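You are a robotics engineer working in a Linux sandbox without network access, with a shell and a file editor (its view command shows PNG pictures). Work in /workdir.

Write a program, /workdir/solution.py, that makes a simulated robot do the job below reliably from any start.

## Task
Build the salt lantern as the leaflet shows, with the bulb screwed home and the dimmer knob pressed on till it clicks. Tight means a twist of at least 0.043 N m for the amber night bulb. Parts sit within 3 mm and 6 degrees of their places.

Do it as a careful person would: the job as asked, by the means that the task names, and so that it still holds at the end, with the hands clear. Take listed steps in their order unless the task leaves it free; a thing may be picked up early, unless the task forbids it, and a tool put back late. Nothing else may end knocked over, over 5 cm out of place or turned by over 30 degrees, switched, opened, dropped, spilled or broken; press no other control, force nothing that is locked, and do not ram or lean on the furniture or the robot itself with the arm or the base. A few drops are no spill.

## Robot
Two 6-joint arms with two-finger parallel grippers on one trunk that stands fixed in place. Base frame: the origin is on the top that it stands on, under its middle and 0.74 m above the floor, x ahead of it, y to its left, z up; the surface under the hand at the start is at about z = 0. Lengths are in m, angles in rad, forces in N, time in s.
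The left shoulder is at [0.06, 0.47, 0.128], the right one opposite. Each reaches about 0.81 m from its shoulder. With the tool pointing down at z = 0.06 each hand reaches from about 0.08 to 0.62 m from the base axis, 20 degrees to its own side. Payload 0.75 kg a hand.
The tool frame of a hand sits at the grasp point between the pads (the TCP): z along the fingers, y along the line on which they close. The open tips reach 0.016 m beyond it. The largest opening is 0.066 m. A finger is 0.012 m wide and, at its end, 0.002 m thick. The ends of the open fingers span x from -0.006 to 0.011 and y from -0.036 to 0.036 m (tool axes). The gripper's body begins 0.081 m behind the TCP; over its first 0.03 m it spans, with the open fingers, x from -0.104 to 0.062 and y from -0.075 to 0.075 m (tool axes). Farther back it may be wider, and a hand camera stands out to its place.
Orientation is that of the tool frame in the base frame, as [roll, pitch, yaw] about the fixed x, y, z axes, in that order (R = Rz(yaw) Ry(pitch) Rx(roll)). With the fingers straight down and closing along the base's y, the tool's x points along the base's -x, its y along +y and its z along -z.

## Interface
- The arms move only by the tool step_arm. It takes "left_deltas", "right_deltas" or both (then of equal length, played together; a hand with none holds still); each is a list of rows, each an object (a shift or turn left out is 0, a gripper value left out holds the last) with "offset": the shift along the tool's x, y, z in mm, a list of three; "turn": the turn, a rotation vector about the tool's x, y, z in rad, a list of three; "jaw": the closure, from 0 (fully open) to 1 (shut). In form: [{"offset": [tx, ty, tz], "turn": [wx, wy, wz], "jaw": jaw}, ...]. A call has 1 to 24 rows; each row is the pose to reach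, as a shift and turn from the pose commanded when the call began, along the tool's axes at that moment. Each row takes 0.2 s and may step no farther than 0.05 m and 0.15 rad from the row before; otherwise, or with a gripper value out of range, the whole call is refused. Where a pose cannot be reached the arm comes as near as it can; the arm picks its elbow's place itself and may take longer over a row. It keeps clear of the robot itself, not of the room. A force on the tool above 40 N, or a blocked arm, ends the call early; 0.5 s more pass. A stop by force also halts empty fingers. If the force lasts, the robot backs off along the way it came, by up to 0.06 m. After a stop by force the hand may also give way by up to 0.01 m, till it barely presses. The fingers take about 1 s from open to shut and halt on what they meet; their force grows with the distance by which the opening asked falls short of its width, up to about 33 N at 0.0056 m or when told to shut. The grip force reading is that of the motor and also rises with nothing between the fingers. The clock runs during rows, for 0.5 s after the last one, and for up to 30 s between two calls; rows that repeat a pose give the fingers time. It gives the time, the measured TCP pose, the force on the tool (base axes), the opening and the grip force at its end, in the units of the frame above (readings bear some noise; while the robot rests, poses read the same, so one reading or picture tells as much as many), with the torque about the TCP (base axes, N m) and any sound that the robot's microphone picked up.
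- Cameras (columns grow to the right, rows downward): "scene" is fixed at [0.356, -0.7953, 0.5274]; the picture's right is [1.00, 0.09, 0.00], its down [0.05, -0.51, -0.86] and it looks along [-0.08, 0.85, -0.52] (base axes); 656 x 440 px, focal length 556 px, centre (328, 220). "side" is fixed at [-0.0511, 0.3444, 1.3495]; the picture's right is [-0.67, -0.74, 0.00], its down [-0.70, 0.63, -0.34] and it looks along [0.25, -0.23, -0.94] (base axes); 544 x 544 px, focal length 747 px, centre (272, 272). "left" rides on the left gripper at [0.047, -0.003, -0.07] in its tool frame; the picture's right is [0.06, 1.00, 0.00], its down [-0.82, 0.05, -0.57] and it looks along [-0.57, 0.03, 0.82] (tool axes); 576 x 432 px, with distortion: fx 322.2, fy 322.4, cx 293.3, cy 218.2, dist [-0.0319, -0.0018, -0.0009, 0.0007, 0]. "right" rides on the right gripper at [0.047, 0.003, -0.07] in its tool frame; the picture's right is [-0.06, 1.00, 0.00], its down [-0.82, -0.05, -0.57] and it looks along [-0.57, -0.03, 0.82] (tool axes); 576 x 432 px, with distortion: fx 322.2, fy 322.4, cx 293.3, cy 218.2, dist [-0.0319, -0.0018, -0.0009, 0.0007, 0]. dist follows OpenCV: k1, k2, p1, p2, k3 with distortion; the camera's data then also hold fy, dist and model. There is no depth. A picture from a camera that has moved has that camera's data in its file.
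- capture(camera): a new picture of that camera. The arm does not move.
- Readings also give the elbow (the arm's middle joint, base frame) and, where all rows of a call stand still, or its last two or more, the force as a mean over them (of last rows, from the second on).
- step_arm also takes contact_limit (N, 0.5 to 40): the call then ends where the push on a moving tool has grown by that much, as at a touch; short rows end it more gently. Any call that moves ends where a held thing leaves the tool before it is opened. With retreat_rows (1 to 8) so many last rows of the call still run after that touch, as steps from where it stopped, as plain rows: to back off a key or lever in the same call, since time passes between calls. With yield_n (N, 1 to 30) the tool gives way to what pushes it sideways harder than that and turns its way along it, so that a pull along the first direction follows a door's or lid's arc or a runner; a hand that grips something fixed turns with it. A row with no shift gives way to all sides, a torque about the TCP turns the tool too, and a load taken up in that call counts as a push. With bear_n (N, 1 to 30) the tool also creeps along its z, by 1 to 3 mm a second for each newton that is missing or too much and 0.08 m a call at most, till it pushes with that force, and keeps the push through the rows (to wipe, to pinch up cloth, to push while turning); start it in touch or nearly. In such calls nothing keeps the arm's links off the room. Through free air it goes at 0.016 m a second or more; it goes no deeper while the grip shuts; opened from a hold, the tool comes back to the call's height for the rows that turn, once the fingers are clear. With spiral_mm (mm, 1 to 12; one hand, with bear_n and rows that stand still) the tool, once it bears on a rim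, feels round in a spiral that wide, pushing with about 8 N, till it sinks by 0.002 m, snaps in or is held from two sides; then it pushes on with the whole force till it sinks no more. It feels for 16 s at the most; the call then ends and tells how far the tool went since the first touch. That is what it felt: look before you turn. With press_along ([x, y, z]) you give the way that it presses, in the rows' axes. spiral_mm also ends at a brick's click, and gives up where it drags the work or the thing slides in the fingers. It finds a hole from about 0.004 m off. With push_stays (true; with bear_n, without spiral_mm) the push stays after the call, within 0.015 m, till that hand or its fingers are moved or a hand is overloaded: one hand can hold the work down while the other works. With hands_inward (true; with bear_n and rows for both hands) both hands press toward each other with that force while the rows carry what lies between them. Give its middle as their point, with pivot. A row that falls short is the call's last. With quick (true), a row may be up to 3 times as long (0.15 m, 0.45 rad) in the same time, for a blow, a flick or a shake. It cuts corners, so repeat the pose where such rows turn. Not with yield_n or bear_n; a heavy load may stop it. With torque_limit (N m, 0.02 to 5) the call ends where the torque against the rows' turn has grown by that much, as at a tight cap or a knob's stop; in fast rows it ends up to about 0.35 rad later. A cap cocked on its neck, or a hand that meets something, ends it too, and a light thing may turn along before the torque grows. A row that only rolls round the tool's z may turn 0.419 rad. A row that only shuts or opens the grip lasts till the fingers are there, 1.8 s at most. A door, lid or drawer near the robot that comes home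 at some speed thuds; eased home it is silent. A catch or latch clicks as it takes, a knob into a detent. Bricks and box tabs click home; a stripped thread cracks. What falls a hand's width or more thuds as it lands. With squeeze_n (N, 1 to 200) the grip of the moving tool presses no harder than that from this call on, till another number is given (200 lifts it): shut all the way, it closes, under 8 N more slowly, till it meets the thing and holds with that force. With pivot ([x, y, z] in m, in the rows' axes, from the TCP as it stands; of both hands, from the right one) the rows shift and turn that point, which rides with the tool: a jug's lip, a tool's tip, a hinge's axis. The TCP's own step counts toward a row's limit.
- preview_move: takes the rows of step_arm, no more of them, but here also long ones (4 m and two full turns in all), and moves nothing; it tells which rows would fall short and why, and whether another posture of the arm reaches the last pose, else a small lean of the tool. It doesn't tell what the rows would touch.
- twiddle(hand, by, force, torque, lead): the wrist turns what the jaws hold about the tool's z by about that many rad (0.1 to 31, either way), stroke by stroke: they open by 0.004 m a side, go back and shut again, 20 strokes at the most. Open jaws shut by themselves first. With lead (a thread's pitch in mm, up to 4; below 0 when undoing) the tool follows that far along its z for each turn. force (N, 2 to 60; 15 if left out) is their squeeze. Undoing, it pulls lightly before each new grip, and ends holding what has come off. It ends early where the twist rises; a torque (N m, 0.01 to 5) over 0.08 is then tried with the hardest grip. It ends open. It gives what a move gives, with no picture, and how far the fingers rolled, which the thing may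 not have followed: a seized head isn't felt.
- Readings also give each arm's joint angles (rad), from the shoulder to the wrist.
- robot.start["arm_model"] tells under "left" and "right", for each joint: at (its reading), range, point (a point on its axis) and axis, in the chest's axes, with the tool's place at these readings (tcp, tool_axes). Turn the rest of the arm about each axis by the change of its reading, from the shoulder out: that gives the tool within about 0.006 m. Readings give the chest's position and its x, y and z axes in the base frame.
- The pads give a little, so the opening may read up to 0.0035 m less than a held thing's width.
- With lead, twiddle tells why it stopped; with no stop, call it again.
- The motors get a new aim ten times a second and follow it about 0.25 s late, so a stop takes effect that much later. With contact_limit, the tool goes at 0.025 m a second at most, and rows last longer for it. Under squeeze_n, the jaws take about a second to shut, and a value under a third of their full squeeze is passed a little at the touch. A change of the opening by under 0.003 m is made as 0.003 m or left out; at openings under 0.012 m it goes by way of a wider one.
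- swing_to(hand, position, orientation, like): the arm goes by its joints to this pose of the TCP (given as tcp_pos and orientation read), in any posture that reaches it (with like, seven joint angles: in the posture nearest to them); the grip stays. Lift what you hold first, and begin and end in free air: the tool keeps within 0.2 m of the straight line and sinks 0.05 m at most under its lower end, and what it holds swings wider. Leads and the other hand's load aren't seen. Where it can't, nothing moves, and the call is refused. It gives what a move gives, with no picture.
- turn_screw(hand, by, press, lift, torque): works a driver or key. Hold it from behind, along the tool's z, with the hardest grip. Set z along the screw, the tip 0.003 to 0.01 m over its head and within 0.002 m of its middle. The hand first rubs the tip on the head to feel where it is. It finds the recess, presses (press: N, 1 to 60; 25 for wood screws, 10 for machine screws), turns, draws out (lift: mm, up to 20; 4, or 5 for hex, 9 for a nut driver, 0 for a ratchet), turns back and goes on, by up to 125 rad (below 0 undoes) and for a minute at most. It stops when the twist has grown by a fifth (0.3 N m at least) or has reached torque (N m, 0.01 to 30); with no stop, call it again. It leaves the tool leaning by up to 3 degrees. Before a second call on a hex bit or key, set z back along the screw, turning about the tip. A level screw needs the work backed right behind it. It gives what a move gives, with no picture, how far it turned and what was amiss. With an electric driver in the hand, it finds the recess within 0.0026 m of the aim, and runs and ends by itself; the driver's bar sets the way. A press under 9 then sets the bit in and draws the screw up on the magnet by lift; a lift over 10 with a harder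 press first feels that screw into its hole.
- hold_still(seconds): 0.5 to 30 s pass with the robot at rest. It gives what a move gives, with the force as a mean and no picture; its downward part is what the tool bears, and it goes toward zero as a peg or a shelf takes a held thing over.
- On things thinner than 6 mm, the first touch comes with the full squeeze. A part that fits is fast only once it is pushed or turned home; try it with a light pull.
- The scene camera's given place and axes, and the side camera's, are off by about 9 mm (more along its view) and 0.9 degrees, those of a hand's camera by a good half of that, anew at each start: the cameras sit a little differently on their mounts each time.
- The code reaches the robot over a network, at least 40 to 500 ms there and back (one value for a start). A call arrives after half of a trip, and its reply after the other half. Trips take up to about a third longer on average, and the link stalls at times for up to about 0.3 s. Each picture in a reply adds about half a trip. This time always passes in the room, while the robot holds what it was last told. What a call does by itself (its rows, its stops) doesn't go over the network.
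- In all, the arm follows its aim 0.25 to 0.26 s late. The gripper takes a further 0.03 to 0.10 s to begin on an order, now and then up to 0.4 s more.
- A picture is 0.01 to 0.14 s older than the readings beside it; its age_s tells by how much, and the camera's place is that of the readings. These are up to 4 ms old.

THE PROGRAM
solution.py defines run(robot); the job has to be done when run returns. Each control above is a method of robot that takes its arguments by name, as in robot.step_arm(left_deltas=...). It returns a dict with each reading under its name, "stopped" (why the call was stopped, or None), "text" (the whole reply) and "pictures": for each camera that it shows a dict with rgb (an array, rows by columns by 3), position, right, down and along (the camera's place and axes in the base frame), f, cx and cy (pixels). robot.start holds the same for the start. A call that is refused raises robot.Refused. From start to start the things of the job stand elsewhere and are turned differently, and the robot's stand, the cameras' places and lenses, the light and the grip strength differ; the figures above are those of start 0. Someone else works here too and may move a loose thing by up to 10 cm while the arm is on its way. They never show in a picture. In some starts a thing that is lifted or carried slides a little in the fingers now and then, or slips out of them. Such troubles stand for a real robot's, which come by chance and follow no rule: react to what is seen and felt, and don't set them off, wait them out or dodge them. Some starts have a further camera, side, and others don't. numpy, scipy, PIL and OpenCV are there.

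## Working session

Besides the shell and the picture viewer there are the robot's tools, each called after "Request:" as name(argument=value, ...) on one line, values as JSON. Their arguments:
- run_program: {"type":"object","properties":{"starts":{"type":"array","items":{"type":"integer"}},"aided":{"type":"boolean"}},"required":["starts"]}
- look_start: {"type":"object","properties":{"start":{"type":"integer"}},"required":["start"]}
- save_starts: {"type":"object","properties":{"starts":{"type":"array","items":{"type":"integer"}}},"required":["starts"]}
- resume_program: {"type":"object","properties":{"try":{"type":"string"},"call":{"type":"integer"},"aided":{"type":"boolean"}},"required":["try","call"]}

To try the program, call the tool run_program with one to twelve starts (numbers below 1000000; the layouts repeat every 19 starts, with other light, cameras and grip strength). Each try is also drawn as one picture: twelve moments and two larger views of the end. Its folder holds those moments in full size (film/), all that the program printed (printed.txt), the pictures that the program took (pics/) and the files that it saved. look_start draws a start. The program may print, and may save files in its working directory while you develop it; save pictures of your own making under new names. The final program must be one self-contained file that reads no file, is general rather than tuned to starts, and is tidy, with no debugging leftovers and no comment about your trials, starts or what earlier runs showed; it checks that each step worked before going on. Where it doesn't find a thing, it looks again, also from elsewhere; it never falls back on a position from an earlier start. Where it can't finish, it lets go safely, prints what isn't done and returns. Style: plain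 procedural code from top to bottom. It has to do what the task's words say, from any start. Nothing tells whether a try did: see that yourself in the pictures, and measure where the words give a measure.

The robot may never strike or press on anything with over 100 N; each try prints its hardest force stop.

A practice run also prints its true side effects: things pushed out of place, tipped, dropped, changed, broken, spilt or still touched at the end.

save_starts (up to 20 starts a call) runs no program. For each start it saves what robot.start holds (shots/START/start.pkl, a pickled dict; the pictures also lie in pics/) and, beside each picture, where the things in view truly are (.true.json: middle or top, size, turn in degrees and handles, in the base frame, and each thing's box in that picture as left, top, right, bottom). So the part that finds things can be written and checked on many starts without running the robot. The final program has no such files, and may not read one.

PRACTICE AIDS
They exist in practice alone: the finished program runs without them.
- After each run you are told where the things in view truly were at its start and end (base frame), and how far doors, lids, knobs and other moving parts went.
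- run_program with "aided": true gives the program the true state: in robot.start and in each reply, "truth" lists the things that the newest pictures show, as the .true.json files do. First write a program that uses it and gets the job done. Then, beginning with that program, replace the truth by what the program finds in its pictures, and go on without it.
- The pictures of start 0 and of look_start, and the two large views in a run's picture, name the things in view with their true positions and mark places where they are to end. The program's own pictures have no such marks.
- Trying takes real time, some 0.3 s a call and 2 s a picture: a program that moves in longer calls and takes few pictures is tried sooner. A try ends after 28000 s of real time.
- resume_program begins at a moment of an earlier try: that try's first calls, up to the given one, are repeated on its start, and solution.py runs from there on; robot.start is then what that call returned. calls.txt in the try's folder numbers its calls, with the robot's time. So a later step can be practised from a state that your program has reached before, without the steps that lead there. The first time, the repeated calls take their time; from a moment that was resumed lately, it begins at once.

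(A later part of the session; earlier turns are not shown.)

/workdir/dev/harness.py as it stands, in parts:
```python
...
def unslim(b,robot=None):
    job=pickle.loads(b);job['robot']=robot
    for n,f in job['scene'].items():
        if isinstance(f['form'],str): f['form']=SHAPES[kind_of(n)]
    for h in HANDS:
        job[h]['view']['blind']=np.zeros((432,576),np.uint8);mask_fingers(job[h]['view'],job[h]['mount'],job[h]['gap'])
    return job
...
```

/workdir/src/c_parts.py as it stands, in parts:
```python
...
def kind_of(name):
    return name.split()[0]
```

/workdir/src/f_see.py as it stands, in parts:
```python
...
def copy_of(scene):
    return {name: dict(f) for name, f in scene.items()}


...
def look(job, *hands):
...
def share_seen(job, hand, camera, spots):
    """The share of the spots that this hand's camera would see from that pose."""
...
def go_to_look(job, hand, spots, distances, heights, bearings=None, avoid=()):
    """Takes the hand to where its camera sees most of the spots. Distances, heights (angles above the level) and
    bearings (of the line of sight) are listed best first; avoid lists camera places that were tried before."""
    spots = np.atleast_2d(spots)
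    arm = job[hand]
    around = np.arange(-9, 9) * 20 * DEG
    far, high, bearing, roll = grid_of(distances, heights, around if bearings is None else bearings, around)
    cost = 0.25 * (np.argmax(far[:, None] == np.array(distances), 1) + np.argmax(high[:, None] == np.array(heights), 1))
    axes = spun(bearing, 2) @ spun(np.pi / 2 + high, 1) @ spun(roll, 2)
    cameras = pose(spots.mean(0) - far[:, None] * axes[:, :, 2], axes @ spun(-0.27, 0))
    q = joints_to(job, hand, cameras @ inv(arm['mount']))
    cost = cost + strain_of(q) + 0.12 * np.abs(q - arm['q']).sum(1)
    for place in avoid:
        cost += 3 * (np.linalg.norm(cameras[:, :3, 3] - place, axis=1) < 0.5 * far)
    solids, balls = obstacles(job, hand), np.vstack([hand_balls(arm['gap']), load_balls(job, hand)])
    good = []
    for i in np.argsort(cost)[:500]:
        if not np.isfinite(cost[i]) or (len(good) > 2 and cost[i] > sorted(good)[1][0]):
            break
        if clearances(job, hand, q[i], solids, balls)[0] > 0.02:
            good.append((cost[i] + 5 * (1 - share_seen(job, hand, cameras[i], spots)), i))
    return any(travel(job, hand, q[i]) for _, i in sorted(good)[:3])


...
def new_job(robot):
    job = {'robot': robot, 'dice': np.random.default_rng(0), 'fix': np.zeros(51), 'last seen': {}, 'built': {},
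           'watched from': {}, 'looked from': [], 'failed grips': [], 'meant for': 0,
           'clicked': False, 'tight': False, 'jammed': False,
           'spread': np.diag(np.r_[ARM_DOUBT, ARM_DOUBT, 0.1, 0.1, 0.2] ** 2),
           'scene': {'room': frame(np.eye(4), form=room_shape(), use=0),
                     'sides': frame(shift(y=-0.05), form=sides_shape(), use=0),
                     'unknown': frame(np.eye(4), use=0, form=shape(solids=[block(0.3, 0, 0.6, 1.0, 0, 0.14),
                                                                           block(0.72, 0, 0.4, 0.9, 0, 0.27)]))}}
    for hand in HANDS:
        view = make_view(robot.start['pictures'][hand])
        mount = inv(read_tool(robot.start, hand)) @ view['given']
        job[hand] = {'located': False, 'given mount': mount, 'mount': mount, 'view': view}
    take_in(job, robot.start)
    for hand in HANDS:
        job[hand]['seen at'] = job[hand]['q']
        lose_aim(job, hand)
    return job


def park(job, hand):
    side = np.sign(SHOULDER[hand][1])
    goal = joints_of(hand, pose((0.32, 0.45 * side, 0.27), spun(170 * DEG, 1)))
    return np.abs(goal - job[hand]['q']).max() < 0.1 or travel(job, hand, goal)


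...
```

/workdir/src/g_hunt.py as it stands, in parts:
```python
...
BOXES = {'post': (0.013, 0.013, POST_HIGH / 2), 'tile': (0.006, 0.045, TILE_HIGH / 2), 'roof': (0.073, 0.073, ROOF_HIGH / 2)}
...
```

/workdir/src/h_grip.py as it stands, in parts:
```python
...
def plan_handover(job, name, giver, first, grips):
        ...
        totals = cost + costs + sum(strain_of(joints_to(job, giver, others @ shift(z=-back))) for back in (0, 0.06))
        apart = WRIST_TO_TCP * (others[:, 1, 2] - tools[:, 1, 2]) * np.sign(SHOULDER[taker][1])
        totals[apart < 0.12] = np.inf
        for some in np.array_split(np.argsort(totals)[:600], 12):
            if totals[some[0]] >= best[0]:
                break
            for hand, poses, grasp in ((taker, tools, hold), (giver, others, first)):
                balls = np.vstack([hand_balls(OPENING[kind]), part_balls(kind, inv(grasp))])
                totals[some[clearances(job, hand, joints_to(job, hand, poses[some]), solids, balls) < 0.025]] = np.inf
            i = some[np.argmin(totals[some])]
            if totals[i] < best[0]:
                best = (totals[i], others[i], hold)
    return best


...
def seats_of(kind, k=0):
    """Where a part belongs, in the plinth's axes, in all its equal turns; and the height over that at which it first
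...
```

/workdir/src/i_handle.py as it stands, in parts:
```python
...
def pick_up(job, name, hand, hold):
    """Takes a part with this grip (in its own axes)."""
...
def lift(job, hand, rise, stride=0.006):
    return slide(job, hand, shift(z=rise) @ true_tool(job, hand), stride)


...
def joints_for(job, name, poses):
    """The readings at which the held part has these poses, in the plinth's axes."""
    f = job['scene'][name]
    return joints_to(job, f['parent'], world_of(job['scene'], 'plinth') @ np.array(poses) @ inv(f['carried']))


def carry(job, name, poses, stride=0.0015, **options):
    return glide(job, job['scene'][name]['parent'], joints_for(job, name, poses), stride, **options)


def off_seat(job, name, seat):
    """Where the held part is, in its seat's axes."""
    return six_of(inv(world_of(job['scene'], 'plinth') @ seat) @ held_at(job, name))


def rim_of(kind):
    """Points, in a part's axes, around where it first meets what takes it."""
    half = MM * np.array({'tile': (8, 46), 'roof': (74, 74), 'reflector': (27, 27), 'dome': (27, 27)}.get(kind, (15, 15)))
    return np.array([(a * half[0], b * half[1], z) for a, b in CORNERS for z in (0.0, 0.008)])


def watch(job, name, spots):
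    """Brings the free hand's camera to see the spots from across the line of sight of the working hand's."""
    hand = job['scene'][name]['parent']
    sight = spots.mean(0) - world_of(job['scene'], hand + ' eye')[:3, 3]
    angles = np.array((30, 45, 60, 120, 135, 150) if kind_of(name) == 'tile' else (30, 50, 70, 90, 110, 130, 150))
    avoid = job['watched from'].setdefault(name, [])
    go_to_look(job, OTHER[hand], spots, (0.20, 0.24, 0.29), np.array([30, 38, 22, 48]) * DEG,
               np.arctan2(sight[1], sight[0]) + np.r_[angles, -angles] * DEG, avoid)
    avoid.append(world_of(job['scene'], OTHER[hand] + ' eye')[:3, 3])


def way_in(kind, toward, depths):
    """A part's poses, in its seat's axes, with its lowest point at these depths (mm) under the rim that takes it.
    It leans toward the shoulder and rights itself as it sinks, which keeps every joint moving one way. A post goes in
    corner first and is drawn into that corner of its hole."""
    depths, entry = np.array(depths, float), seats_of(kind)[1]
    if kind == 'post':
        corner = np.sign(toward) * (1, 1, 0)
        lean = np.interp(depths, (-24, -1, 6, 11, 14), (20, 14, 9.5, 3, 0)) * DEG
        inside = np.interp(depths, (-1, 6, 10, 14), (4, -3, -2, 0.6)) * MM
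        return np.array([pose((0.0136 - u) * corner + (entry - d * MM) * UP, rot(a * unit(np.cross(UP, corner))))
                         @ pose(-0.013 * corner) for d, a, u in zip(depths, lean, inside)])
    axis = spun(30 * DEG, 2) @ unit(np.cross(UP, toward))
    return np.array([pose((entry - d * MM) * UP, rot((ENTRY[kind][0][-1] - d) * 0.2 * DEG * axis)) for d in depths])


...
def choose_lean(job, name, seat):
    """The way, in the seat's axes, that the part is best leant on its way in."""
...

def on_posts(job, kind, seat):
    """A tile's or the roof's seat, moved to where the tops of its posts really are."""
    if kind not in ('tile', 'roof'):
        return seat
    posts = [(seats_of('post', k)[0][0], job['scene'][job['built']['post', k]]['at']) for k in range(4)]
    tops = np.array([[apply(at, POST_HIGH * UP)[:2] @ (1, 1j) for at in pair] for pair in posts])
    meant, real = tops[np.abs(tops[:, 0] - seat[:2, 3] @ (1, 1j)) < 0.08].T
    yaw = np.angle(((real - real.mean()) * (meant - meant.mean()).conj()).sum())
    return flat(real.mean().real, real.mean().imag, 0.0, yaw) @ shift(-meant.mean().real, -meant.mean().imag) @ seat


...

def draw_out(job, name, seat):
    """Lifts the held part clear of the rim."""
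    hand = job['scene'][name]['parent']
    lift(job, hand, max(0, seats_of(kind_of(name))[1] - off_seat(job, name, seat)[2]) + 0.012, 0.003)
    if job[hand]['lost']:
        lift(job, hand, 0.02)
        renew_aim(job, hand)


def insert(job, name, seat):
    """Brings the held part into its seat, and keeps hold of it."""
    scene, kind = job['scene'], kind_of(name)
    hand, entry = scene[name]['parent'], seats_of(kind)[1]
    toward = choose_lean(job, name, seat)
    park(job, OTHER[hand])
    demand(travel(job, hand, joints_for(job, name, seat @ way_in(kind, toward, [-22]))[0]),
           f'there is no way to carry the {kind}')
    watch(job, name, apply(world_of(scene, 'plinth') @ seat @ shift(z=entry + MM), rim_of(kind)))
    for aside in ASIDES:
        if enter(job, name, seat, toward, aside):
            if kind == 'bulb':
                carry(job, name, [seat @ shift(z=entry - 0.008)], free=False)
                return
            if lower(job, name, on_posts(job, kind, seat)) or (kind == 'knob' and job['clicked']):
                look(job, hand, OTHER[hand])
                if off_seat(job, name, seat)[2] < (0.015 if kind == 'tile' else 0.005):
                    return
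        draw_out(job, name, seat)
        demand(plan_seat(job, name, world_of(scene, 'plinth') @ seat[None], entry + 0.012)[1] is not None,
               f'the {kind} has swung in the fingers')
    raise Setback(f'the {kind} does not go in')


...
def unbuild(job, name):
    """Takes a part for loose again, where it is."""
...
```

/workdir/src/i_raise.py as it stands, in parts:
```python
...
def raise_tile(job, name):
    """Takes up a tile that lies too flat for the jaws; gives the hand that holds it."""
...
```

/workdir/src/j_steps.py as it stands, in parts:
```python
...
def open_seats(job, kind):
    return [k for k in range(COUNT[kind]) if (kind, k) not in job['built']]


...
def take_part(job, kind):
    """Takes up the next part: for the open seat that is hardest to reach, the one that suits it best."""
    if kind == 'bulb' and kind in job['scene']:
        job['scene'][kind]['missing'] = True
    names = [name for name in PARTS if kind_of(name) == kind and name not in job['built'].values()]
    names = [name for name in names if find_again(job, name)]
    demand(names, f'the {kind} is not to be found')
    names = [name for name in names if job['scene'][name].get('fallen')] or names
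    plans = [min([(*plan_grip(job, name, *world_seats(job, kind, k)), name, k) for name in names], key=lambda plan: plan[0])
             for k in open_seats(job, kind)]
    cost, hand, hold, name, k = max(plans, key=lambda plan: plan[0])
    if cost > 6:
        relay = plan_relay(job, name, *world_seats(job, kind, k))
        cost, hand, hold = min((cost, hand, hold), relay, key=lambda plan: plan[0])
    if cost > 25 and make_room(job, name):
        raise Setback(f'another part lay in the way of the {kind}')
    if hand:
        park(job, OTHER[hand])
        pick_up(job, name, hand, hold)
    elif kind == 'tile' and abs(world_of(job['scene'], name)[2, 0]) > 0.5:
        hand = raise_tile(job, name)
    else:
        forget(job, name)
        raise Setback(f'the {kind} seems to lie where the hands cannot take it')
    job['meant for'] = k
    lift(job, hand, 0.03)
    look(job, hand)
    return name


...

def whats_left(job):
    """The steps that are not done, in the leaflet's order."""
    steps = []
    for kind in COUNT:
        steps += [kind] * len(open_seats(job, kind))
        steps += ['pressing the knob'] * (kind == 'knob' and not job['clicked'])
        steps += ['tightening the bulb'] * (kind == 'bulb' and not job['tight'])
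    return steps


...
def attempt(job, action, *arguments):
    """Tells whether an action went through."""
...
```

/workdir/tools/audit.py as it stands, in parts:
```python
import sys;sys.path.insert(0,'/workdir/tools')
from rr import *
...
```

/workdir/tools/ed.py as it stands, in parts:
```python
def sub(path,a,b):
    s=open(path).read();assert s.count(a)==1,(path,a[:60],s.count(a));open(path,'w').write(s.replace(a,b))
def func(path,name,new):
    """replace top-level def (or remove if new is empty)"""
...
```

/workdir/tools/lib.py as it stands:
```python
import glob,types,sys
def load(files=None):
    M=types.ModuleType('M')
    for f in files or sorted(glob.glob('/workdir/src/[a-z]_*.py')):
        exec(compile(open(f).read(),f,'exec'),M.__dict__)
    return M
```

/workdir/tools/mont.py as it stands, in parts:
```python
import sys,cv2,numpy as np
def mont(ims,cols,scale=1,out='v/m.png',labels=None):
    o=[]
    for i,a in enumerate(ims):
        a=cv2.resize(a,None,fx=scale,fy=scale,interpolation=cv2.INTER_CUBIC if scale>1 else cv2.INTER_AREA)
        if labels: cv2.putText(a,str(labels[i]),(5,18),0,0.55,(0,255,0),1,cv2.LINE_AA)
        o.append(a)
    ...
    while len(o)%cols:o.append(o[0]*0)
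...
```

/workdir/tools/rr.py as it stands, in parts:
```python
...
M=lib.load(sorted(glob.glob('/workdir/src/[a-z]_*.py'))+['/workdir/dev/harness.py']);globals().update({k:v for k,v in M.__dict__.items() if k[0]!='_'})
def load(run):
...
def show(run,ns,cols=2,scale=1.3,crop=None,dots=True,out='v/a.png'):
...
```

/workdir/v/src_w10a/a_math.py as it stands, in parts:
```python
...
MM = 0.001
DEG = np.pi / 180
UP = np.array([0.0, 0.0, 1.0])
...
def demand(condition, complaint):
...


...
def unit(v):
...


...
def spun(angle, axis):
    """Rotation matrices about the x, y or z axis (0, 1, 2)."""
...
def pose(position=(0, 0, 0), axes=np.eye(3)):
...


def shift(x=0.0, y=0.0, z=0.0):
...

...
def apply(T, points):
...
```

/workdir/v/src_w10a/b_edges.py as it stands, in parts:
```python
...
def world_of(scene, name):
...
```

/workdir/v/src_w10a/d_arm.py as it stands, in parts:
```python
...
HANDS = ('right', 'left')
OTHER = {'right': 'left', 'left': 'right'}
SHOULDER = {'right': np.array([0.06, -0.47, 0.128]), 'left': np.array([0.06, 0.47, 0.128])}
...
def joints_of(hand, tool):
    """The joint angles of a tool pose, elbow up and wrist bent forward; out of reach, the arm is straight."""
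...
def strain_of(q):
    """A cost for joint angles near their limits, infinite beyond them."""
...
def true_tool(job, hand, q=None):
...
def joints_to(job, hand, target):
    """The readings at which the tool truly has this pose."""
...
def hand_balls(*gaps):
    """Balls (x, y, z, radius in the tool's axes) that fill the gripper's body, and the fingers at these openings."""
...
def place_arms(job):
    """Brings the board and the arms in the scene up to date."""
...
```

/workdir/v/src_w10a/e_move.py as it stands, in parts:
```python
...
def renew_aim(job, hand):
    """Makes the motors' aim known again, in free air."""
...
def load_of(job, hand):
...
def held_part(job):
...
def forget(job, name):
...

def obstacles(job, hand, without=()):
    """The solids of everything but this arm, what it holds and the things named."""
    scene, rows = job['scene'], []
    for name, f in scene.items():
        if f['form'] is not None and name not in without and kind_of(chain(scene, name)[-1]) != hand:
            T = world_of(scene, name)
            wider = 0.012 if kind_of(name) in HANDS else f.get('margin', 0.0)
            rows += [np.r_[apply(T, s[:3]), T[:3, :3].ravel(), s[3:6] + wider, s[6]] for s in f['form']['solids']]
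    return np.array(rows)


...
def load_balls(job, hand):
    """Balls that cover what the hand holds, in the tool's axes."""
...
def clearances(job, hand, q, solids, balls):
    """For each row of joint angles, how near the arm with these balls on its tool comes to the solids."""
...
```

```bash
cd /workdir; cp -r src v/src_w11a; cat tools/ed.py; cat dev/harness.py | head -150; grep -n "go_to_look" src/*.py | cut -c1-170
```

```text
def sub(path,a,b):
    s=open(path).read();assert s.count(a)==1,(path,a[:60],s.count(a));open(path,'w').write(s.replace(a,b))
def func(path,name,new):
    """replace top-level def (or remove if new is empty)"""
    import re
    s=open(path).read();m=re.search(r'^def '+name+r'\(.*?(?=^\S|\Z)',s,re.S|re.M) if False else None
    lines=s.split('\n');i=[k for k,l in enumerate(lines) if l.startswith(f'def {name}(')];assert len(i)==1,(path,name,i);i=i[0];j=i+1
    while j<len(lines) and(lines[j]=='' or lines[j][0]==' '): j+=1
    out=lines[:i]+(new.strip('\n').split('\n')+['',''] if new.strip() else [])+lines[j:]
    open(path,'w').write('\n'.join(out).rstrip('\n')+'\n')
import pickle,time,traceback,copy,os,sys
np.set_printoptions(precision=1,suppress=True,linewidth=200)
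DEV={'n':0,'calls':[],'looks':[],'marks':{},'log':[],'t0':time.time()}
SIX=np.array([1e3,1e3,1e3,1/DEG,1/DEG,1/DEG])
def log(*a):
    DEV['log'].append(f"[{DEV['n']}] "+' '.join(f'{x:.2f}' if isinstance(x,(float,np.floating)) else str(x) for x in a))
def slim(job):
    j={k:v for k,v in job.items() if k not in('robot','reply')}
    for h in HANDS: j[h]={**j[h],'view':{k:v for k,v in j[h]['view'].items() if k in('focal','centre','dist')}}
    j['scene']={n:{**f,'form':'kit' if f['form'] is SHAPES.get(kind_of(n),0) else f['form']} for n,f in j['scene'].items()}
    return pickle.dumps(j)
def unslim(b,robot=None):
    job=pickle.loads(b);job['robot']=robot
    for n,f in job['scene'].items():
        if isinstance(f['form'],str): f['form']=SHAPES[kind_of(n)]
    for h in HANDS:
        job[h]['view']['blind']=np.zeros((432,576),np.uint8);mask_fingers(job[h]['view'],job[h]['mount'],job[h]['gap'])
    return job
class Proxy:
    def __init__(s,r): s.r=r;s.start=r.start;s.Refused=r.Refused
    def __getattr__(s,name):
        def call(**kw):
            try: out=getattr(s.r,name)(**kw)
            except s.Refused as e: log('REFUSED',name,e);raise
            DEV['n']+=1
            keep={k:v for k,v in out.items() if k!='pictures'};keep['pictures']={c:{k:v for k,v in p.items() if k!='rgb'} for c,p in out.get('pictures',{}).items()}
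            for c,p in out.get('pictures',{}).items(): keep['pictures'][c]['png']=cv2.imencode('.png',np.asarray(p['rgb']),[cv2.IMWRITE_PNG_COMPRESSION,1])[1]
            DEV['calls'].append((DEV['n'],name,kw,keep))
            if out.get('truth'): DEV['truth']=out['truth']
            if name!='capture':
                extra=[l for l in out['text'].split('\n') if not l.startswith(('time:','left_','right_','chest ','left joints allow','right joints allow','stops so far','head pan')) and l.strip()]
                if extra or out['stopped']: log('SAYS',name,out['stopped'],' | '.join(extra)[:400])
            return out
        return call
def mark(job,label):
    DEV['marks'][label]=(DEV['n'],slim(job));log('MARK',label,'cpu',time.process_time(),'wall',time.time()-DEV['t0'])
def resume(robot,run,label):
    n,b=pickle.load(open(f'/workdir/runs/{run}/marks.pkl','rb'))[label];job=unslim(b,robot);DEV['n']=n
    job['reply']=robot.start
    return job
_look=look
def look(job,*hands):
    before=slim(job);views=_look(job,*hands);DEV['looks'].append((DEV['n'],hands,before,slim(job)))
    job['located']=all(job[h]['located'] for h in hands);log('look',hands,[job[h]['located'] for h in hands],' '.join(f"{n.replace(' ','')}:{f['support']:.2f}/{f['count']}" for n,f in job['scene'].items() if f.get('count',0)>=12 and(f['support']<0.8 or n in('board','plinth') or f['parent'] in HANDS)))
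    return views
_correct=correct_fix
def correct_fix(job,hand,seen,spread):
    d=six_of(inv(over_board(job['fix'],hand,job[hand]['q']))@seen)*SIX;ok=_correct(job,hand,seen,spread)
    if not ok or DEV.get('verbose'): log('fix',hand,ok,d.round(2).tolist())
    return ok
_run=globals().get('run')
def run(robot):
    try: (globals().get('experiment') or _run)(Proxy(robot))
    except SystemExit: pass
    except Exception: log(traceback.format_exc());print(traceback.format_exc()[-700:])
    finally:
        log('END cpu',time.process_time())
        open('log.txt','w').write('\n'.join(DEV['log'])+'\n');pickle.dump(DEV['marks'],open('marks.pkl','wb'))
        pickle.dump({k:DEV[k] for k in('calls','looks')},open('log.pkl','wb'))
def say_truth(word):
    log('   truth',[(t['centre'],t['yaw'],t['tilt']) for t in DEV.get('truth',[]) if word in t['name']])
src/f_see.py:242:def go_to_look(job, hand, spots, distances, heights, bearings=None, avoid=()):
src/g_find.py:133:    if not go_to_look(job, hand, spots, (0.36, 0.31, 0.41), np.array([78, 66, 55]) * DEG, avoid=avoid):
src/g_find.py:172:        if found < 3 and go_to_look(job, hand, spots, distances, np.array(heights) * DEG, toward + np.array(bearings) * DEG):
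src/g_find.py:191:        go_to_look(job, 'right', patch(0.22, 0.44, y - 0.1, y + 0.1), (0.38, 0.34), np.array([80, 70]) * DEG, avoid=avoid)
src/g_find.py:201:        go_to_look(job, 'right', spots, (0.38, 0.34), np.array([70, 60, 50]) * DEG, np.arange(-1, 4) * 20 * DEG, avoid)
src/g_hunt.py:141:            if go_to_look(job, hand, spots, (0.32, 0.28, 0.37), np.array(heights) * DEG, avoid=job['looked from']):
src/i_handle.py:145:    go_to_look(job, OTHER[hand], spots, (0.20, 0.24, 0.29), np.array([30, 38, 22, 48]) * DEG,
src/j_steps.py:202:    go_to_look(job, OTHER[hand], spots, (0.2, 0.25), np.array([30, 40]) * DEG)
```

```bash
cd /workdir; cat > /tmp/e1.py <<'E'
import sys;sys.path.insert(0,'/workdir/tools')
from ed import *
sub('src/f_see.py','''def go_to_look(job, hand, spots, distances, heights, bearings=None, avoid=()):
    """Takes the hand to where its camera sees most of the spots. Distances, heights (angles above the level) and
    bearings (of the line of sight) are listed best first; avoid lists camera places that were tried before."""''',
'''def arm_solids(job, hand, q):
    """The solids that an arm would fill at these readings."""
    moved = {**job, 'scene': copy_of(job['scene']), hand: {**job[hand], 'q': q}}
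    place_arms(moved)
    return obstacles(moved, None, [name for name in moved['scene'] if kind_of(name) != hand])


def go_to_look(job, hand, spots, distances, heights, bearings=None, avoid=(), other_way=()):
    """Takes the hand to where its camera sees most of the spots. Distances, heights (angles above the level) and
    bearings (of the line of sight) are listed best first; avoid lists camera places that were tried before, and
    other_way the readings that the other arm is about to go through."""''')
sub('src/f_see.py','''    solids, balls = obstacles(job, hand), np.vstack([hand_balls(arm['gap']), load_balls(job, hand)])
    good = []
    for i in np.argsort(cost)[:500]:''','''    solids = np.vstack([obstacles(job, hand), *[arm_solids(job, OTHER[hand], stop) for stop in other_way]])
    balls, good = np.vstack([hand_balls(arm['gap']), load_balls(job, hand)]), []
    for i in np.argsort(cost)[:800]:''')
s=open('src/i_handle.py').read()
i=s.index('def watch(');j=s.index('def way_in(')
s=s[:i]+s[j:]
open('src/i_handle.py','w').write(s)
sub('src/i_handle.py','def on_posts(','''def watch(job, name, seat, toward):
    """Brings the free hand's camera to see the seat's rim from across the working hand's line of sight, and from
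    outside that hand's way in and out."""
    scene, kind = job['scene'], kind_of(name)
    hand, entry = scene[name]['parent'], seats_of(kind)[1]
    spots = apply(world_of(scene, 'plinth') @ seat @ shift(z=entry + MM), rim_of(kind))
    way = joints_for(job, name, [*seat @ way_in(kind, toward, (-1, 8)), seat @ shift(z=entry / 3), seat])
    home = true_tool(job, hand, way[-1])
    way = [*way, joints_to(job, hand, pose(0.06 * unit(UP - home[:3, 2])) @ home)]
    sight = spots.mean(0) - world_of(scene, hand + ' eye')[:3, 3]
    angles = np.array((30, 45, 60, 120, 135, 150) if kind == 'tile' else (30, 50, 70, 90, 110, 130, 150))
    avoid = job['watched from'].setdefault(name, [])
    go_to_look(job, OTHER[hand], spots, (0.20, 0.24, 0.29), np.array([30, 38, 22, 48]) * DEG,
               np.arctan2(sight[1], sight[0]) + np.r_[angles, -angles] * DEG, avoid, way)
    avoid.append(world_of(scene, OTHER[hand] + ' eye')[:3, 3])


def on_posts(''')
sub('src/i_handle.py',"    watch(job, name, apply(world_of(scene, 'plinth') @ seat @ shift(z=entry + MM), rim_of(kind)))\n","    watch(job, name, seat, toward)\n")
sub('src/h_grip.py','''                totals[some[clearances(job, hand, joints_to(job, hand, poses[some]), solids, balls) < 0.025]] = np.inf
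''','''                for back in (0, 0.045, 0.09):
                    room = clearances(job, hand, joints_to(job, hand, poses[some] @ shift(z=-back)), solids, balls)
                    totals[some[room < 0.025 - back / 10]] = np.inf
''')
E
python3 /tmp/e1.py; ls dev; cat dev/lay.py | head -80; grep -n "watch" dev/*.py tools/*.py | head
```

```text
common.py
d1.py
drop.py
e1.py
e10.py
e11.py
e2.py
e3.py
e4.py
e5.py
e6.py
e7.py
e8.py
e9.py
full.py
harness.py
lay.py
def lay_tile(job,x,y,yaw,level=0.0):
    """practice only: takes the next tile and lets it topple so that its middle ends near x,y"""
    name=held_part(job) or take_part(job,'tile');hand=job['scene'][name]['parent'];best=None
    for extra in np.arange(0,360,15)*DEG:
      for tip in (18*DEG,-18*DEG):
        at=flat(x,y,level+0.008,yaw*DEG+extra)@shift(-0.05*np.sign(tip))@turn(y=tip)
        tool=at@inv(job['scene'][name]['at']);q=joints_to(job,hand,tool)
        c=strain_of(q)+strain_of(joints_to(job,hand,tool@shift(z=-0.06)))+0.3*abs(wrap(extra,np.pi))
        if clearances(job,hand,q,fixed_obstacles(job,hand,name),hand_balls(0.04))[0]<0.01: continue
        if best is None or c<best[0]: best=(c,tool)
    demand(best is not None and np.isfinite(best[0]),'cannot lay');tool=best[1];log('lay',hand,best[0])
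    travel(job,hand,joints_to(job,hand,shift(z=0.03)@tool));slide(job,hand,tool,0.005)
    forget(job,name);job['last seen'][name]=flat(x,y,0.0);draw_back(job,hand,0.03,0.07);lift(job,hand,0.06)
    return name,hand
def true_tile(job,c,hand):
    job['robot'].capture(camera=hand);a=list(DEV['truth']);job['robot'].capture(camera='scene')
    t=min([t for t in a+DEV['truth'] if 'tile' in t['name'] and t['centre'][2]<0.045] or [None],key=lambda t:t and np.linalg.norm(np.array(t['centre'])[:2]-c[:2]))
    log('TILE',t and (np.array(t['centre'])*1e3,t['yaw'],t['tilt']));return t

def snap(job,label):
    job['robot'].capture(camera='scene')
    log('   SNAP',label,[(np.round(np.array(t['centre'])*1e3).astype(int).tolist(),t['yaw'],t['tilt']) for t in DEV['truth'] if 'tile' in t['name'] and abs(t['centre'][2]-.056)>.0015],*[(apply(true_tool(job,h),TIP)*1e3,state(job,h)) for h in HANDS if true_tool(job,h)[2,3]<0.14])
@spy
def plan_raising(old,job,name):
    c,k,g=old(job,name);side=edges_of(world_of(job['scene'],name))[k][0]
    log('PLAN tile at',apply(world_of(job['scene'],name),(0,0,.05))*1e3,'cost',c,side[:3,3]*1e3,yaw_of(side)/DEG,'->',g is not None and (g[:3,3]*1e3,round(yaw_of(g)/DEG)));snap(job,'plan');return c,k,g
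@spy
def come_to_edge(old,job,name,k,hand,gap,hold):
    r=old(job,name,k,hand,gap,hold);log('EDGE',hand,gap,six_of(inv(levelled(r[0])@hold)@true_tool(job,hand))*SIX);return r
@spy
def tip_up(old,job,name,k):
    DEV['tipping']=1
    try: return old(job,name,k)
    finally: DEV['tipping']=0;snap(job,'tipped')
@spy
def tipping(old,side,across,roll,tilt):
    DEV['tilt']=(roll/DEG,tilt/DEG);return old(side,across,roll,tilt)
@spy
def send(old,job,hand,aims,*a,**kw):
    r=old(job,hand,aims,*a,**kw)
    if DEV.get('tipping') and true_tool(job,hand)[2,3]<0.14: snap(job,f"send {len(aims)} {r} {np.round(DEV['tilt'])}")
    return r
dev/e2.py:17:    log('watch',watch(job,'knob',apply(world_of(sc,'plinth')@seat,[(x,y,z) for x in(-.012,.012) for y in(-.012,.012) for z in(0.001,.014)])))
```

```bash
cd /workdir; cat > tools/t_watch.py <<'E'
import sys;sys.path.insert(0,'/workdir/tools')
from rr import *
import time
def cases(run):
    D=load(run);seen=set()
    for n,hands,a,b in D['looks']:
        job=unslim(a);name=held_part(job)
        if len(hands)==2 and name and name not in seen:
            seen.add(name);yield n,job,name
def one(run):
    out=[]
    for n,job,name in cases(run):
        kind=kind_of(name);hand=job['scene'][name]['parent'];o=OTHER[hand];place_arms(job)
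        seats=np.vstack([seats_of(kind,k)[0] for k in open_seats(job,kind)])
        seat=min(seats,key=lambda s:np.linalg.norm(off_seat(job,name,s)*(1,1,0,.05,.05,.05)))
        job[o]['q']=joints_of(o,pose((0.32,0.45*np.sign(SHOULDER[o][1]),0.27),spun(170*DEG,1)));place_arms(job)
        toward=choose_lean(job,name,seat);job[hand]['q']=joints_for(job,name,seat@way_in(kind,toward,[-22]))[0];place_arms(job)
        res=[]
        for new in (0,1):
            got={}
            def fake(job,h,q): got['q']=q;return True
            M.travel=fake;real=go_to_look
            def gl(job,h,spots,d,hs,b,avoid,way):
                got['spots']=spots;got['way']=way;return real(job,h,spots,d,hs,b,[],way if new else ())
            M.go_to_look=gl;t=time.time();M.watch(job,name,seat,toward);t=time.time()-t
            if 'q' not in got: res.append('NONE');continue
            cam=true_tool(job,o,got['q'])@job[o]['mount'];v=got['spots'].mean(0)-cam[:3,3]
            room=clearances(job,o,got['q'],np.vstack([arm_solids(job,hand,w) for w in got['way']]),hand_balls(job[o]['gap']))[0]
            res.append(f"{share_seen(job,o,cam,got['spots']):.2f} d{np.linalg.norm(v)*100:.0f} h{np.arcsin(-unit(v)[2])/DEG:.0f} s{strain_of(got['q']):.1f} r{room*1e3:.0f}")
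        out.append((run,n,name,hand,res,t))
    return out
if __name__=='__main__':
    from multiprocessing import Pool
    runs=[r.split('/')[1] for r in sorted(glob.glob('runs/'+sys.argv[1]+'*'))];tot=0;ch=0
    for o in Pool(2).map(one,runs):
        for run,n,name,hand,res,t in o:
            tot+=1
            if res[0]!=res[1]: ch+=1;print(run[-3:],n,name,hand[0],' -> '.join(res),f'{t:.1f}')
    print(tot,ch)
E
time python3 tools/t_watch.py 033_
```

```text
100 53 knob r 1.00 d24 h30 s0.0 r11 -> 1.00 d24 h30 s0.0 r20 0.2
100 96 reflector r 0.88 d24 h22 s0.0 r7 -> 0.88 d24 h22 s0.0 r24 0.9
100 145 bulb l 1.00 d20 h30 s0.1 r18 -> 1.00 d24 h30 s0.0 r26 0.2
100 210 post 3 r 1.00 d20 h30 s0.0 r2 -> 1.00 d24 h30 s0.0 r32 0.2
100 242 post 1 r 1.00 d20 h30 s0.0 r3 -> 1.00 d24 h30 s0.0 r41 0.3
100 310 post 0 r 1.00 d24 h30 s0.0 r19 -> 1.00 d29 h30 s0.0 r37 0.2
100 341 tile 1 r 1.00 d20 h30 s0.0 r18 -> 1.00 d20 h30 s0.0 r40 0.1
100 378 tile 0 l 1.00 d20 h30 s0.0 r18 -> 1.00 d24 h38 s0.0 r20 0.3
100 415 tile 2 l 1.00 d20 h30 s0.0 r8 -> 1.00 d24 h30 s0.0 r35 0.3
100 446 tile 3 l 1.00 d20 h30 s0.0 r-19 -> 1.00 d29 h30 s0.0 r55 0.2
100 510 dome r 1.00 d20 h30 s0.0 r14 -> 1.00 d20 h30 s0.0 r29 0.3
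101 54 knob r 1.00 d24 h30 s0.0 r17 -> 1.00 d29 h30 s0.0 r51 0.2
101 96 reflector r 0.88 d20 h22 s0.0 r5 -> 0.88 d24 h22 s0.0 r36 1.0
101 146 bulb l 1.00 d24 h30 s0.0 r17 -> 1.00 d24 h30 s0.0 r23 0.1
101 222 post 2 l 1.00 d20 h30 s0.0 r-21 -> 1.00 d24 h30 s0.0 r25 0.1
101 317 post 1 r 1.00 d20 h30 s0.0 r-5 -> 1.00 d24 h30 s0.0 r23 0.2
101 347 tile 0 l 1.00 d20 h30 s0.0 r-17 -> 1.00 d20 h30 s0.0 r21 0.1
101 381 tile 1 l 1.00 d20 h38 s0.0 r-13 -> 1.00 d24 h22 s0.0 r23 0.4
101 418 tile 3 l 1.00 d20 h30 s0.0 r-15 -> 1.00 d24 h30 s0.0 r21 0.1
101 453 tile 2 l 1.00 d20 h30 s0.0 r3 -> 1.00 d24 h30 s0.0 r24 0.3
102 53 knob l 0.88 d24 h30 s0.0 r18 -> 1.00 d24 h22 s0.0 r31 0.3
102 147 bulb l 1.00 d24 h30 s0.0 r12 -> 1.00 d24 h30 s0.0 r21 0.1
102 217 post 2 l 1.00 d20 h30 s0.0 r6 -> 1.00 d24 h30 s0.0 r23 0.1
102 250 post 1 l 1.00 d20 h30 s0.0 r-2 -> NONE 0.6
102 280 post 0 r 1.00 d20 h30 s0.0 r-5 -> 1.00 d24 h30 s0.0 r27 0.2
102 312 post 3 r 1.00 d20 h30 s0.0 r16 -> 1.00 d20 h30 s0.1 r23 0.2
102 345 tile 3 l 1.00 d20 h30 s0.0 r-3 -> 1.00 d24 h30 s0.0 r24 0.1
102 376 tile 0 l 1.00 d20 h30 s0.0 r7 -> 1.00 d24 h30 s0.0 r35 0.2
102 411 tile 1 l 1.00 d20 h30 s0.0 r-16 -> 1.00 d24 h30 s0.0 r25 0.1
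102 446 tile 2 l 1.00 d20 h30 s0.0 r3 -> 1.00 d24 h30 s0.0 r34 0.2
103 184 bulb r 1.00 d20 h30 s0.0 r0 -> 1.00 d24 h30 s0.0 r24 0.1
103 248 post 1 r 1.00 d20 h30 s0.0 r14 -> 1.00 d24 h30 s0.0 r26 0.2
103 279 post 2 r 1.00 d20 h30 s0.0 r14 -> 1.00 d20 h30 s0.0 r21 0.1
103 310 post 0 r 1.00 d20 h30 s0.0 r14 -> 1.00 d24 h30 s0.0 r32 0.1
103 369 tile 0 r 1.00 d20 h30 s0.0 r-19 -> 1.00 d24 h30 s0.0 r40 0.2
103 417 tile 1 r 1.00 d20 h30 s0.0 r-4 -> 1.00 d24 h30 s0.0 r28 0.2
103 447 tile 3 l 1.00 d20 h30 s0.0 r6 -> 1.00 d20 h30 s0.0 r21 0.2
103 477 tile 2 l 1.00 d20 h30 s0.0 r16 -> 1.00 d24 h30 s0.0 r44 0.1
104 51 knob r 1.00 d24 h30 s0.0 r15 -> 1.00 d24 h30 s0.0 r22 0.2
104 99 reflector r 1.00 d20 h22 s0.0 r10 -> 1.00 d20 h22 s0.0 r21 0.8
104 215 post 0 r 1.00 d20 h30 s0.0 r10 -> 1.00 d20 h30 s0.0 r35 0.1
104 247 post 2 r 1.00 d20 h38 s0.0 r-15 -> 1.00 d24 h30 s0.0 r35 0.2
104 307 post 3 r 1.00 d20 h30 s0.0 r7 -> 1.00 d24 h30 s0.0 r24 0.2
104 371 tile 3 l 1.00 d20 h30 s0.0 r3 -> 1.00 d24 h30 s0.0 r22 0.2
104 402 tile 1 l 1.00 d20 h38 s0.0 r-8 -> 1.00 d24 h38 s0.0 r22 0.5
104 436 tile 0 l 1.00 d20 h30 s0.0 r-9 -> 1.00 d24 h30 s0.0 r22 0.1
105 75 knob r 1.00 d24 h30 s0.0 r13 -> 1.00 d29 h30 s0.0 r52 0.3
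105 159 bulb l 1.00 d24 h30 s0.0 r12 -> 1.00 d24 h30 s0.0 r25 0.1
105 324 post 1 r 1.00 d24 h30 s0.0 r7 -> 1.00 d29 h30 s0.0 r43 0.2
105 386 tile 3 l 1.00 d20 h30 s0.0 r5 -> 1.00 d24 h38 s0.0 r27 0.3
105 423 tile 0 l 1.00 d20 h30 s0.0 r-10 -> 1.00 d24 h30 s0.0 r25 0.1
105 458 tile 1 l 1.00 d20 h30 s0.0 r4 -> 1.00 d24 h30 s0.0 r33 0.1
105 522 dome r 1.00 d20 h30 s0.0 r20 -> 1.00 d20 h30 s0.0 r23 0.0
106 109 reflector r 0.88 d20 h22 s0.0 r17 -> 0.88 d24 h22 s0.0 r25 1.0
106 161 bulb l 1.00 d20 h30 s0.0 r2 -> 1.00 d24 h30 s0.0 r21 0.1
106 261 post 3 r 1.00 d20 h30 s0.0 r20 -> 1.00 d20 h30 s0.0 r26 0.2
106 292 post 0 r 1.00 d24 h30 s0.0 r16 -> 1.00 d24 h30 s0.0 r25 0.2
106 322 post 1 r 1.00 d20 h30 s0.0 r6 -> 1.00 d29 h30 s0.0 r61 0.2
106 353 tile 0 r 1.00 d20 h30 s0.0 r-23 -> 1.00 d20 h30 s0.0 r30 0.0
106 391 tile 3 l 1.00 d20 h30 s0.0 r13 -> 1.00 d20 h30 s0.0 r21 0.2
106 424 tile 1 l 1.00 d20 h30 s0.0 r-5 -> 1.00 d24 h30 s0.0 r27 0.2
106 457 tile 2 l 1.00 d20 h30 s0.0 r-13 -> 1.00 d24 h30 s0.0 r21 0.1
106 520 dome r 1.00 d29 h30 s0.0 r5 -> 1.00 d29 h30 s0.0 r24 0.4
107 76 knob r 1.00 d20 h22 s0.0 r15 -> 1.00 d24 h22 s0.0 r34 1.1
107 116 reflector r 0.75 d20 h30 s0.0 r7 -> 0.88 d20 h22 s0.0 r22 0.9
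107 168 bulb l 1.00 d20 h30 s0.0 r6 -> 1.00 d24 h30 s0.0 r22 0.2
107 231 post 2 l 1.00 d20 h38 s0.0 r-22 -> 1.00 d24 h30 s0.0 r34 0.2
107 292 post 0 r 1.00 d20 h30 s0.0 r11 -> 1.00 d20 h30 s0.0 r28 0.2
107 323 post 1 r 1.00 d20 h30 s0.0 r6 -> 1.00 d29 h30 s0.0 r59 0.2
107 354 tile 1 l 1.00 d20 h30 s0.0 r-24 -> 1.00 d20 h30 s0.0 r30 0.0
107 389 tile 0 l 1.00 d20 h30 s0.0 r-0 -> 1.00 d24 h38 s0.0 r20 0.3
107 424 tile 2 l 1.00 d20 h30 s0.0 r-19 -> 1.00 d29 h30 s0.0 r44 0.1
107 455 tile 3 l 1.00 d20 h30 s0.0 r-4 -> 1.00 d24 h30 s0.0 r24 0.2
108 52 knob r 1.00 d20 h30 s0.0 r7 -> 1.00 d24 h30 s0.0 r32 0.1
108 148 bulb l 1.00 d24 h30 s0.0 r6 -> 1.00 d24 h30 s0.0 r21 0.1
108 215 post 2 l 1.00 d20 h38 s0.0 r-18 -> 1.00 d29 h30 s0.0 r60 0.1
108 246 post 1 l 1.00 d29 h30 s0.0 r-10 -> 1.00 d24 h30 s0.6 r30 0.7
108 279 post 0 r 1.00 d20 h30 s0.0 r-10 -> 1.00 d24 h30 s0.0 r23 0.3
108 341 tile 0 l 1.00 d20 h30 s0.0 r-22 -> 1.00 d29 h30 s0.0 r38 0.1
108 372 tile 1 l 1.00 d20 h30 s0.0 r-16 -> 1.00 d24 h30 s0.0 r20 0.1
108 403 tile 3 l 1.00 d20 h30 s0.0 r14 -> 1.00 d24 h30 s0.0 r44 0.1
108 433 tile 2 l 1.00 d20 h30 s0.0 r-15 -> 1.00 d24 h30 s0.0 r20 0.2
109 50 knob r 1.00 d24 h30 s0.0 r14 -> 1.00 d24 h30 s0.0 r23 0.2
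109 159 bulb l 1.00 d20 h30 s0.0 r10 -> 1.00 d24 h30 s0.0 r25 0.1
109 231 post 2 l 1.00 d20 h38 s0.0 r-19 -> 1.00 d29 h30 s0.0 r59 0.2
109 293 post 1 r 1.00 d20 h30 s0.0 r15 -> 1.00 d20 h30 s0.0 r20 0.2
109 326 post 0 r 1.00 d24 h30 s0.0 r2 -> 1.00 d20 h30 s0.0 r34 0.2
109 358 tile 0 l 1.00 d20 h30 s0.0 r-22 -> 1.00 d20 h30 s0.0 r23 0.1
109 459 tile 1 l 1.00 d20 h30 s0.0 r-21 -> 1.00 d24 h30 s0.0 r28 0.1
109 494 tile 3 l 1.00 d20 h30 s0.0 r-20 -> 1.00 d29 h30 s0.0 r54 0.1
109 525 tile 2 l 1.00 d20 h30 s0.0 r-3 -> 1.00 d24 h30 s0.0 r21 0.2
110 51 knob r 1.00 d24 h30 s0.0 r16 -> 1.00 d29 h30 s0.0 r58 0.2
110 93 reflector r 0.88 d20 h22 s0.0 r9 -> 0.88 d24 h22 s0.0 r27 0.8
110 288 post 1 r 1.00 d20 h30 s0.0 r-15 -> 1.00 d29 h30 s0.0 r29 0.2
110 397 tile 1 l 1.00 d20 h30 s0.0 r-8 -> 1.00 d24 h38 s0.0 r26 0.4
110 430 tile 3 l 1.00 d20 h30 s0.0 r-14 -> 1.00 d24 h30 s0.0 r31 0.0
110 464 tile 2 l 1.00 d20 h30 s0.0 r-5 -> 1.00 d24 h30 s0.0 r22 0.2
110 531 dome r 1.00 d20 h30 s0.0 r1 -> 1.00 d20 h30 s0.0 r23 0.1
111 119 reflector r 0.75 d20 h30 s0.0 r10 -> 0.88 d20 h22 s0.0 r22 1.1
111 185 bulb r 1.00 d24 h30 s0.0 r17 -> 1.00 d29 h30 s0.0 r57 0.2
111 280 post 3 r 1.00 d24 h30 s0.0 r-13 -> 1.00 d29 h30 s0.0 r20 0.5
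150 101
real	0m47.473s
user	1m28.036s
sys	0m0.453s
```

```bash
cd /workdir; cat > /tmp/e2.py <<'E'
import sys;sys.path.insert(0,'/workdir/tools')
from ed import *
sub('src/f_see.py','''    solids = np.vstack([obstacles(job, hand), *[arm_solids(job, OTHER[hand], stop) for stop in other_way]])
    balls, good = np.vstack([hand_balls(arm['gap']), load_balls(job, hand)]), []
    for i in np.argsort(cost)[:800]:''','''    solids, balls = obstacles(job, hand), np.vstack([hand_balls(arm['gap']), load_balls(job, hand)])
    later = np.vstack([solids[:1], *[arm_solids(job, OTHER[hand], stop) for stop in other_way]])
    good = []
    for i in np.argsort(cost)[:1500]:''')
sub('src/f_see.py','''        if clearances(job, hand, q[i], solids, balls)[0] > 0.02:
''','''        if clearances(job, hand, q[i], solids, balls)[0] > 0.02 and clearances(job, hand, q[i], later, balls)[0] > 0.007:
''')
sub('src/i_handle.py','spots, (0.20, 0.24, 0.29), np.array([30, 38, 22, 48])','spots, (0.20, 0.24, 0.29, 0.34), np.array([30, 38, 22, 48])')
E
python3 /tmp/e2.py; python3 tools/t_watch.py 033_ > /tmp/o.txt; tail -1 /tmp/o.txt; grep -c "d29" /tmp/o.txt; grep -E "NONE|d34|-> 0\.|s[1-9]" /tmp/o.txt; awk '{print $NF}' /tmp/o.txt | sort -n | tail -3
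```

```text
150 61
6
100 96 reflector r 0.88 d24 h22 s0.0 r7 -> 0.88 d24 h22 s0.0 r24 1.3
101 381 tile 1 l 1.00 d20 h38 s0.0 r-13 -> 0.88 d20 h30 s0.0 r10 0.5
102 250 post 1 l 1.00 d20 h30 s0.0 r-2 -> 1.00 d34 h30 s0.0 r23 0.2
0.5
1.3
61
```

```bash
cd /workdir; cat > /tmp/e3.py <<'E'
import sys;sys.path.insert(0,'/workdir/tools')
from ed import *
sub('src/f_see.py','''    solids, balls = obstacles(job, hand), np.vstack([hand_balls(arm['gap']), load_balls(job, hand)])
    later = np.vstack([solids[:1], *[arm_solids(job, OTHER[hand], stop) for stop in other_way]])
    good = []
''','''    solids = np.vstack([obstacles(job, hand), *[arm_solids(job, OTHER[hand], stop) for stop in other_way]])
    balls, good = np.vstack([hand_balls(arm['gap']), load_balls(job, hand)]), []
''')
sub('src/f_see.py',' > 0.02 and clearances(job, hand, q[i], later, balls)[0] > 0.007:',' > 0.02:')
sub('src/f_see.py','''obstacles(moved, None, [name for name in moved['scene'] if kind_of(name) != hand])''','''obstacles(moved, None, [name for name in moved['scene'] if kind_of(name) != hand], 0.0)''')
sub('src/e_move.py','def obstacles(job, hand, without=()):','def obstacles(job, hand, without=(), arm_margin=0.012):')
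sub('src/e_move.py','wider = 0.012 if','wider = arm_margin if')
func('src/i_handle.py','draw_out','''
def draw_out(job, name, seat):
    """Lifts the held part clear of the rim; from deep down it first goes up the seat's own line, so as not to bind."""
    hand, entry = job['scene'][name]['parent'], seats_of(kind_of(name))[1]
    height = off_seat(job, name, seat)[2]
    if height < entry - 0.02:
        carry(job, name, [seat @ shift(z=z) for z in np.linspace(height, entry - 0.01, 5)], 0.003, free=False)
    lift(job, hand, max(0, entry - off_seat(job, name, seat)[2]) + 0.012, 0.003)
    if job[hand]['lost']:
        lift(job, hand, 0.02)
        renew_aim(job, hand)


def missed_parts(job):
    """The built-in posts, tiles and roof that the last picture of their place did not show."""
    return [name for name in job['built'].values() if kind_of(name) in BOXES and job['scene'][name]['missing']]
''')
sub('src/i_handle.py','''        draw_out(job, name, seat)
''','''        draw_out(job, name, on_posts(job, kind, seat))
        look(job, hand, OTHER[hand])
        demand(not missed_parts(job), 'a part that was built in is not seen in its place')
''')
sub('src/j_steps.py','''    names = [name for name in names if job['scene'][name].get('fallen')] or names
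''','''    names = [name for name in names if name not in job['put off']] or names
    names = [name for name in names if job['scene'][name].get('fallen')] or names
''')
sub('src/j_steps.py','''    """Takes up the next part: for the open seat that is hardest to reach, the one that suits it best."""''',
'''    """Takes up the next part: for the open seat that is hardest to reach, the one that suits it best. Fallen parts come
    first, and last those that could not be taken before."""''')
sub('src/j_steps.py','''    if hand:
        park(job, OTHER[hand])
        pick_up(job, name, hand, hold)
    elif kind == 'tile' and abs(world_of(job['scene'], name)[2, 0]) > 0.5:
        hand = raise_tile(job, name)
    else:
        forget(job, name)
        raise''','''    if hand:
        park(job, OTHER[hand])
        pick_up(job, name, hand, hold)
    elif kind == 'tile' and abs(world_of(job['scene'], name)[2, 0]) > 0.5:
        hand = raise_tile(job, name)
    else:
        forget(job, name)
        job['put off'].append(name)
        raise''')
sub('src/f_see.py',"'failed grips': [], 'meant for': 0,","'failed grips': [], 'put off': [], 'meant for': 0,")
sub('src/j_steps.py','def whats_left(','''def check_built(job):
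    """Looks from other sides for the built-in parts that a picture missed; one that stays unseen is built in anew."""
    for name in missed_parts(job):
        f, avoid = job['scene'][name], []
        spots = apply(world_of(job['scene'], name), f['form']['edges'][::12, :3])
        hand = 'right' if spots[:, 1].mean() < 0.05 else 'left'
        hand = OTHER[hand] if load_of(job, hand) else hand
        for _ in range(3):
            if f['missing'] and park(job, OTHER[hand]):
                go_to_look(job, hand, spots, (0.24, 0.29), np.array([45, 60, 35]) * DEG, avoid=avoid)
                look(job, hand)
                avoid.append(world_of(job['scene'], hand + ' eye')[:3, 3])
        if f['missing']:
            print(f'A {kind_of(name)} has left its place.')
            unbuild(job, name)


def whats_left(''')
func('src/j_steps.py','run','''
def run(robot):
    job = new_job(robot)
    setbacks = 0 if attempt(job, survey) else np.inf
    while whats_left(job) and setbacks < 9:
        setbacks = 0 if attempt(job, do_step, whats_left(job)[0]) else setbacks + 1
        attempt(job, check_built)
        held = held_part(job)
        if held and (setbacks == 9 or (setbacks % 3 == 0 and kind_of(held) != 'tile')):
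            attempt(job, set_aside, held)
    for hand in HANDS:
        attempt(job, park, hand)
    print('Not done: ' + ', '.join(whats_left(job)) + '.' if whats_left(job) else 'The lantern is built.')
''')
E
python3 /tmp/e3.py; python3 tools/rr.py 033_start103 447 455 -c 2 -s 1.2; tools/lg.sh 033_start103 366 384 160;  tools/lg.sh 033_start103 412 460 160 | grep -E "BUILT|ENTER|PICK"
```

```text
[366] carry off [ 1.1 -0.6 -0.8 -0.1 -0.4 -0.2] F [-2.4 -3.6 -4.5] gap 11.4
[367] carry off [-0.2 -0.4 -0.5 0. 0.1 0.1] F [-1.7 -2.8 -3.3] gap 11.4
[369] look off [ 0.4 -0.7 0.1 0.2 0.2 0.1] slip [-0.3 -0. -0.4 0.2 -0.9 -0.1] 0.79/156
[370] carry off [-0.2 -0.4 0.3 -0. 0.1 -0. ] F [-1.3 -3.2 -3.2] gap 11.4
[372] look off [-0.1 0.3 0.1 0.6 0.1 -0. ] slip [-0. 0. -0.2 0.2 -1.5 -0.1] 0.78/150
[372] ENTER tile 0 True 7.47
[374] carry off [-0.4 1.6 1.2 0.1 0.3 -0.6] F [ 0.6 -0.5 -0.2] gap 11.4
[375] carry off [-0.4 0.3 1.9 0.1 -0.1 0.5] F [-1. -0.4 4.2] gap 11.4
[377] look off [-0.6 1.2 1.2 0.7 -0.2 0.4] slip [-0. 0. -0.2 0.4 -1.9 0. ] 0.90/67
[381] look ('right', 'left') [True, False] board:0.98/186 tile0:0.57/53 plinth:0.91/64
[381] BUILT tile 0 0 [ 0.3 -0.1 0.6 0.3 0.6 -1.3] 0.57/53
[382] PICK tile 1 left tilt -60 z 65
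[420] ENTER tile 1 True 8.32
[429] BUILT tile 1 1 [ 0.4 0.2 0.1 -0.2 -0.2 0.1] 0.96/135
[430] PICK tile 3 left tilt -20 z 70
[450] ENTER tile 3 True 8.46
[459] BUILT tile 3 3 [-0.9 -0.6 -0.2 -0.3 0.7 0. ] 0.94/105
[460] PICK tile 2 left tilt -20 z 56
```

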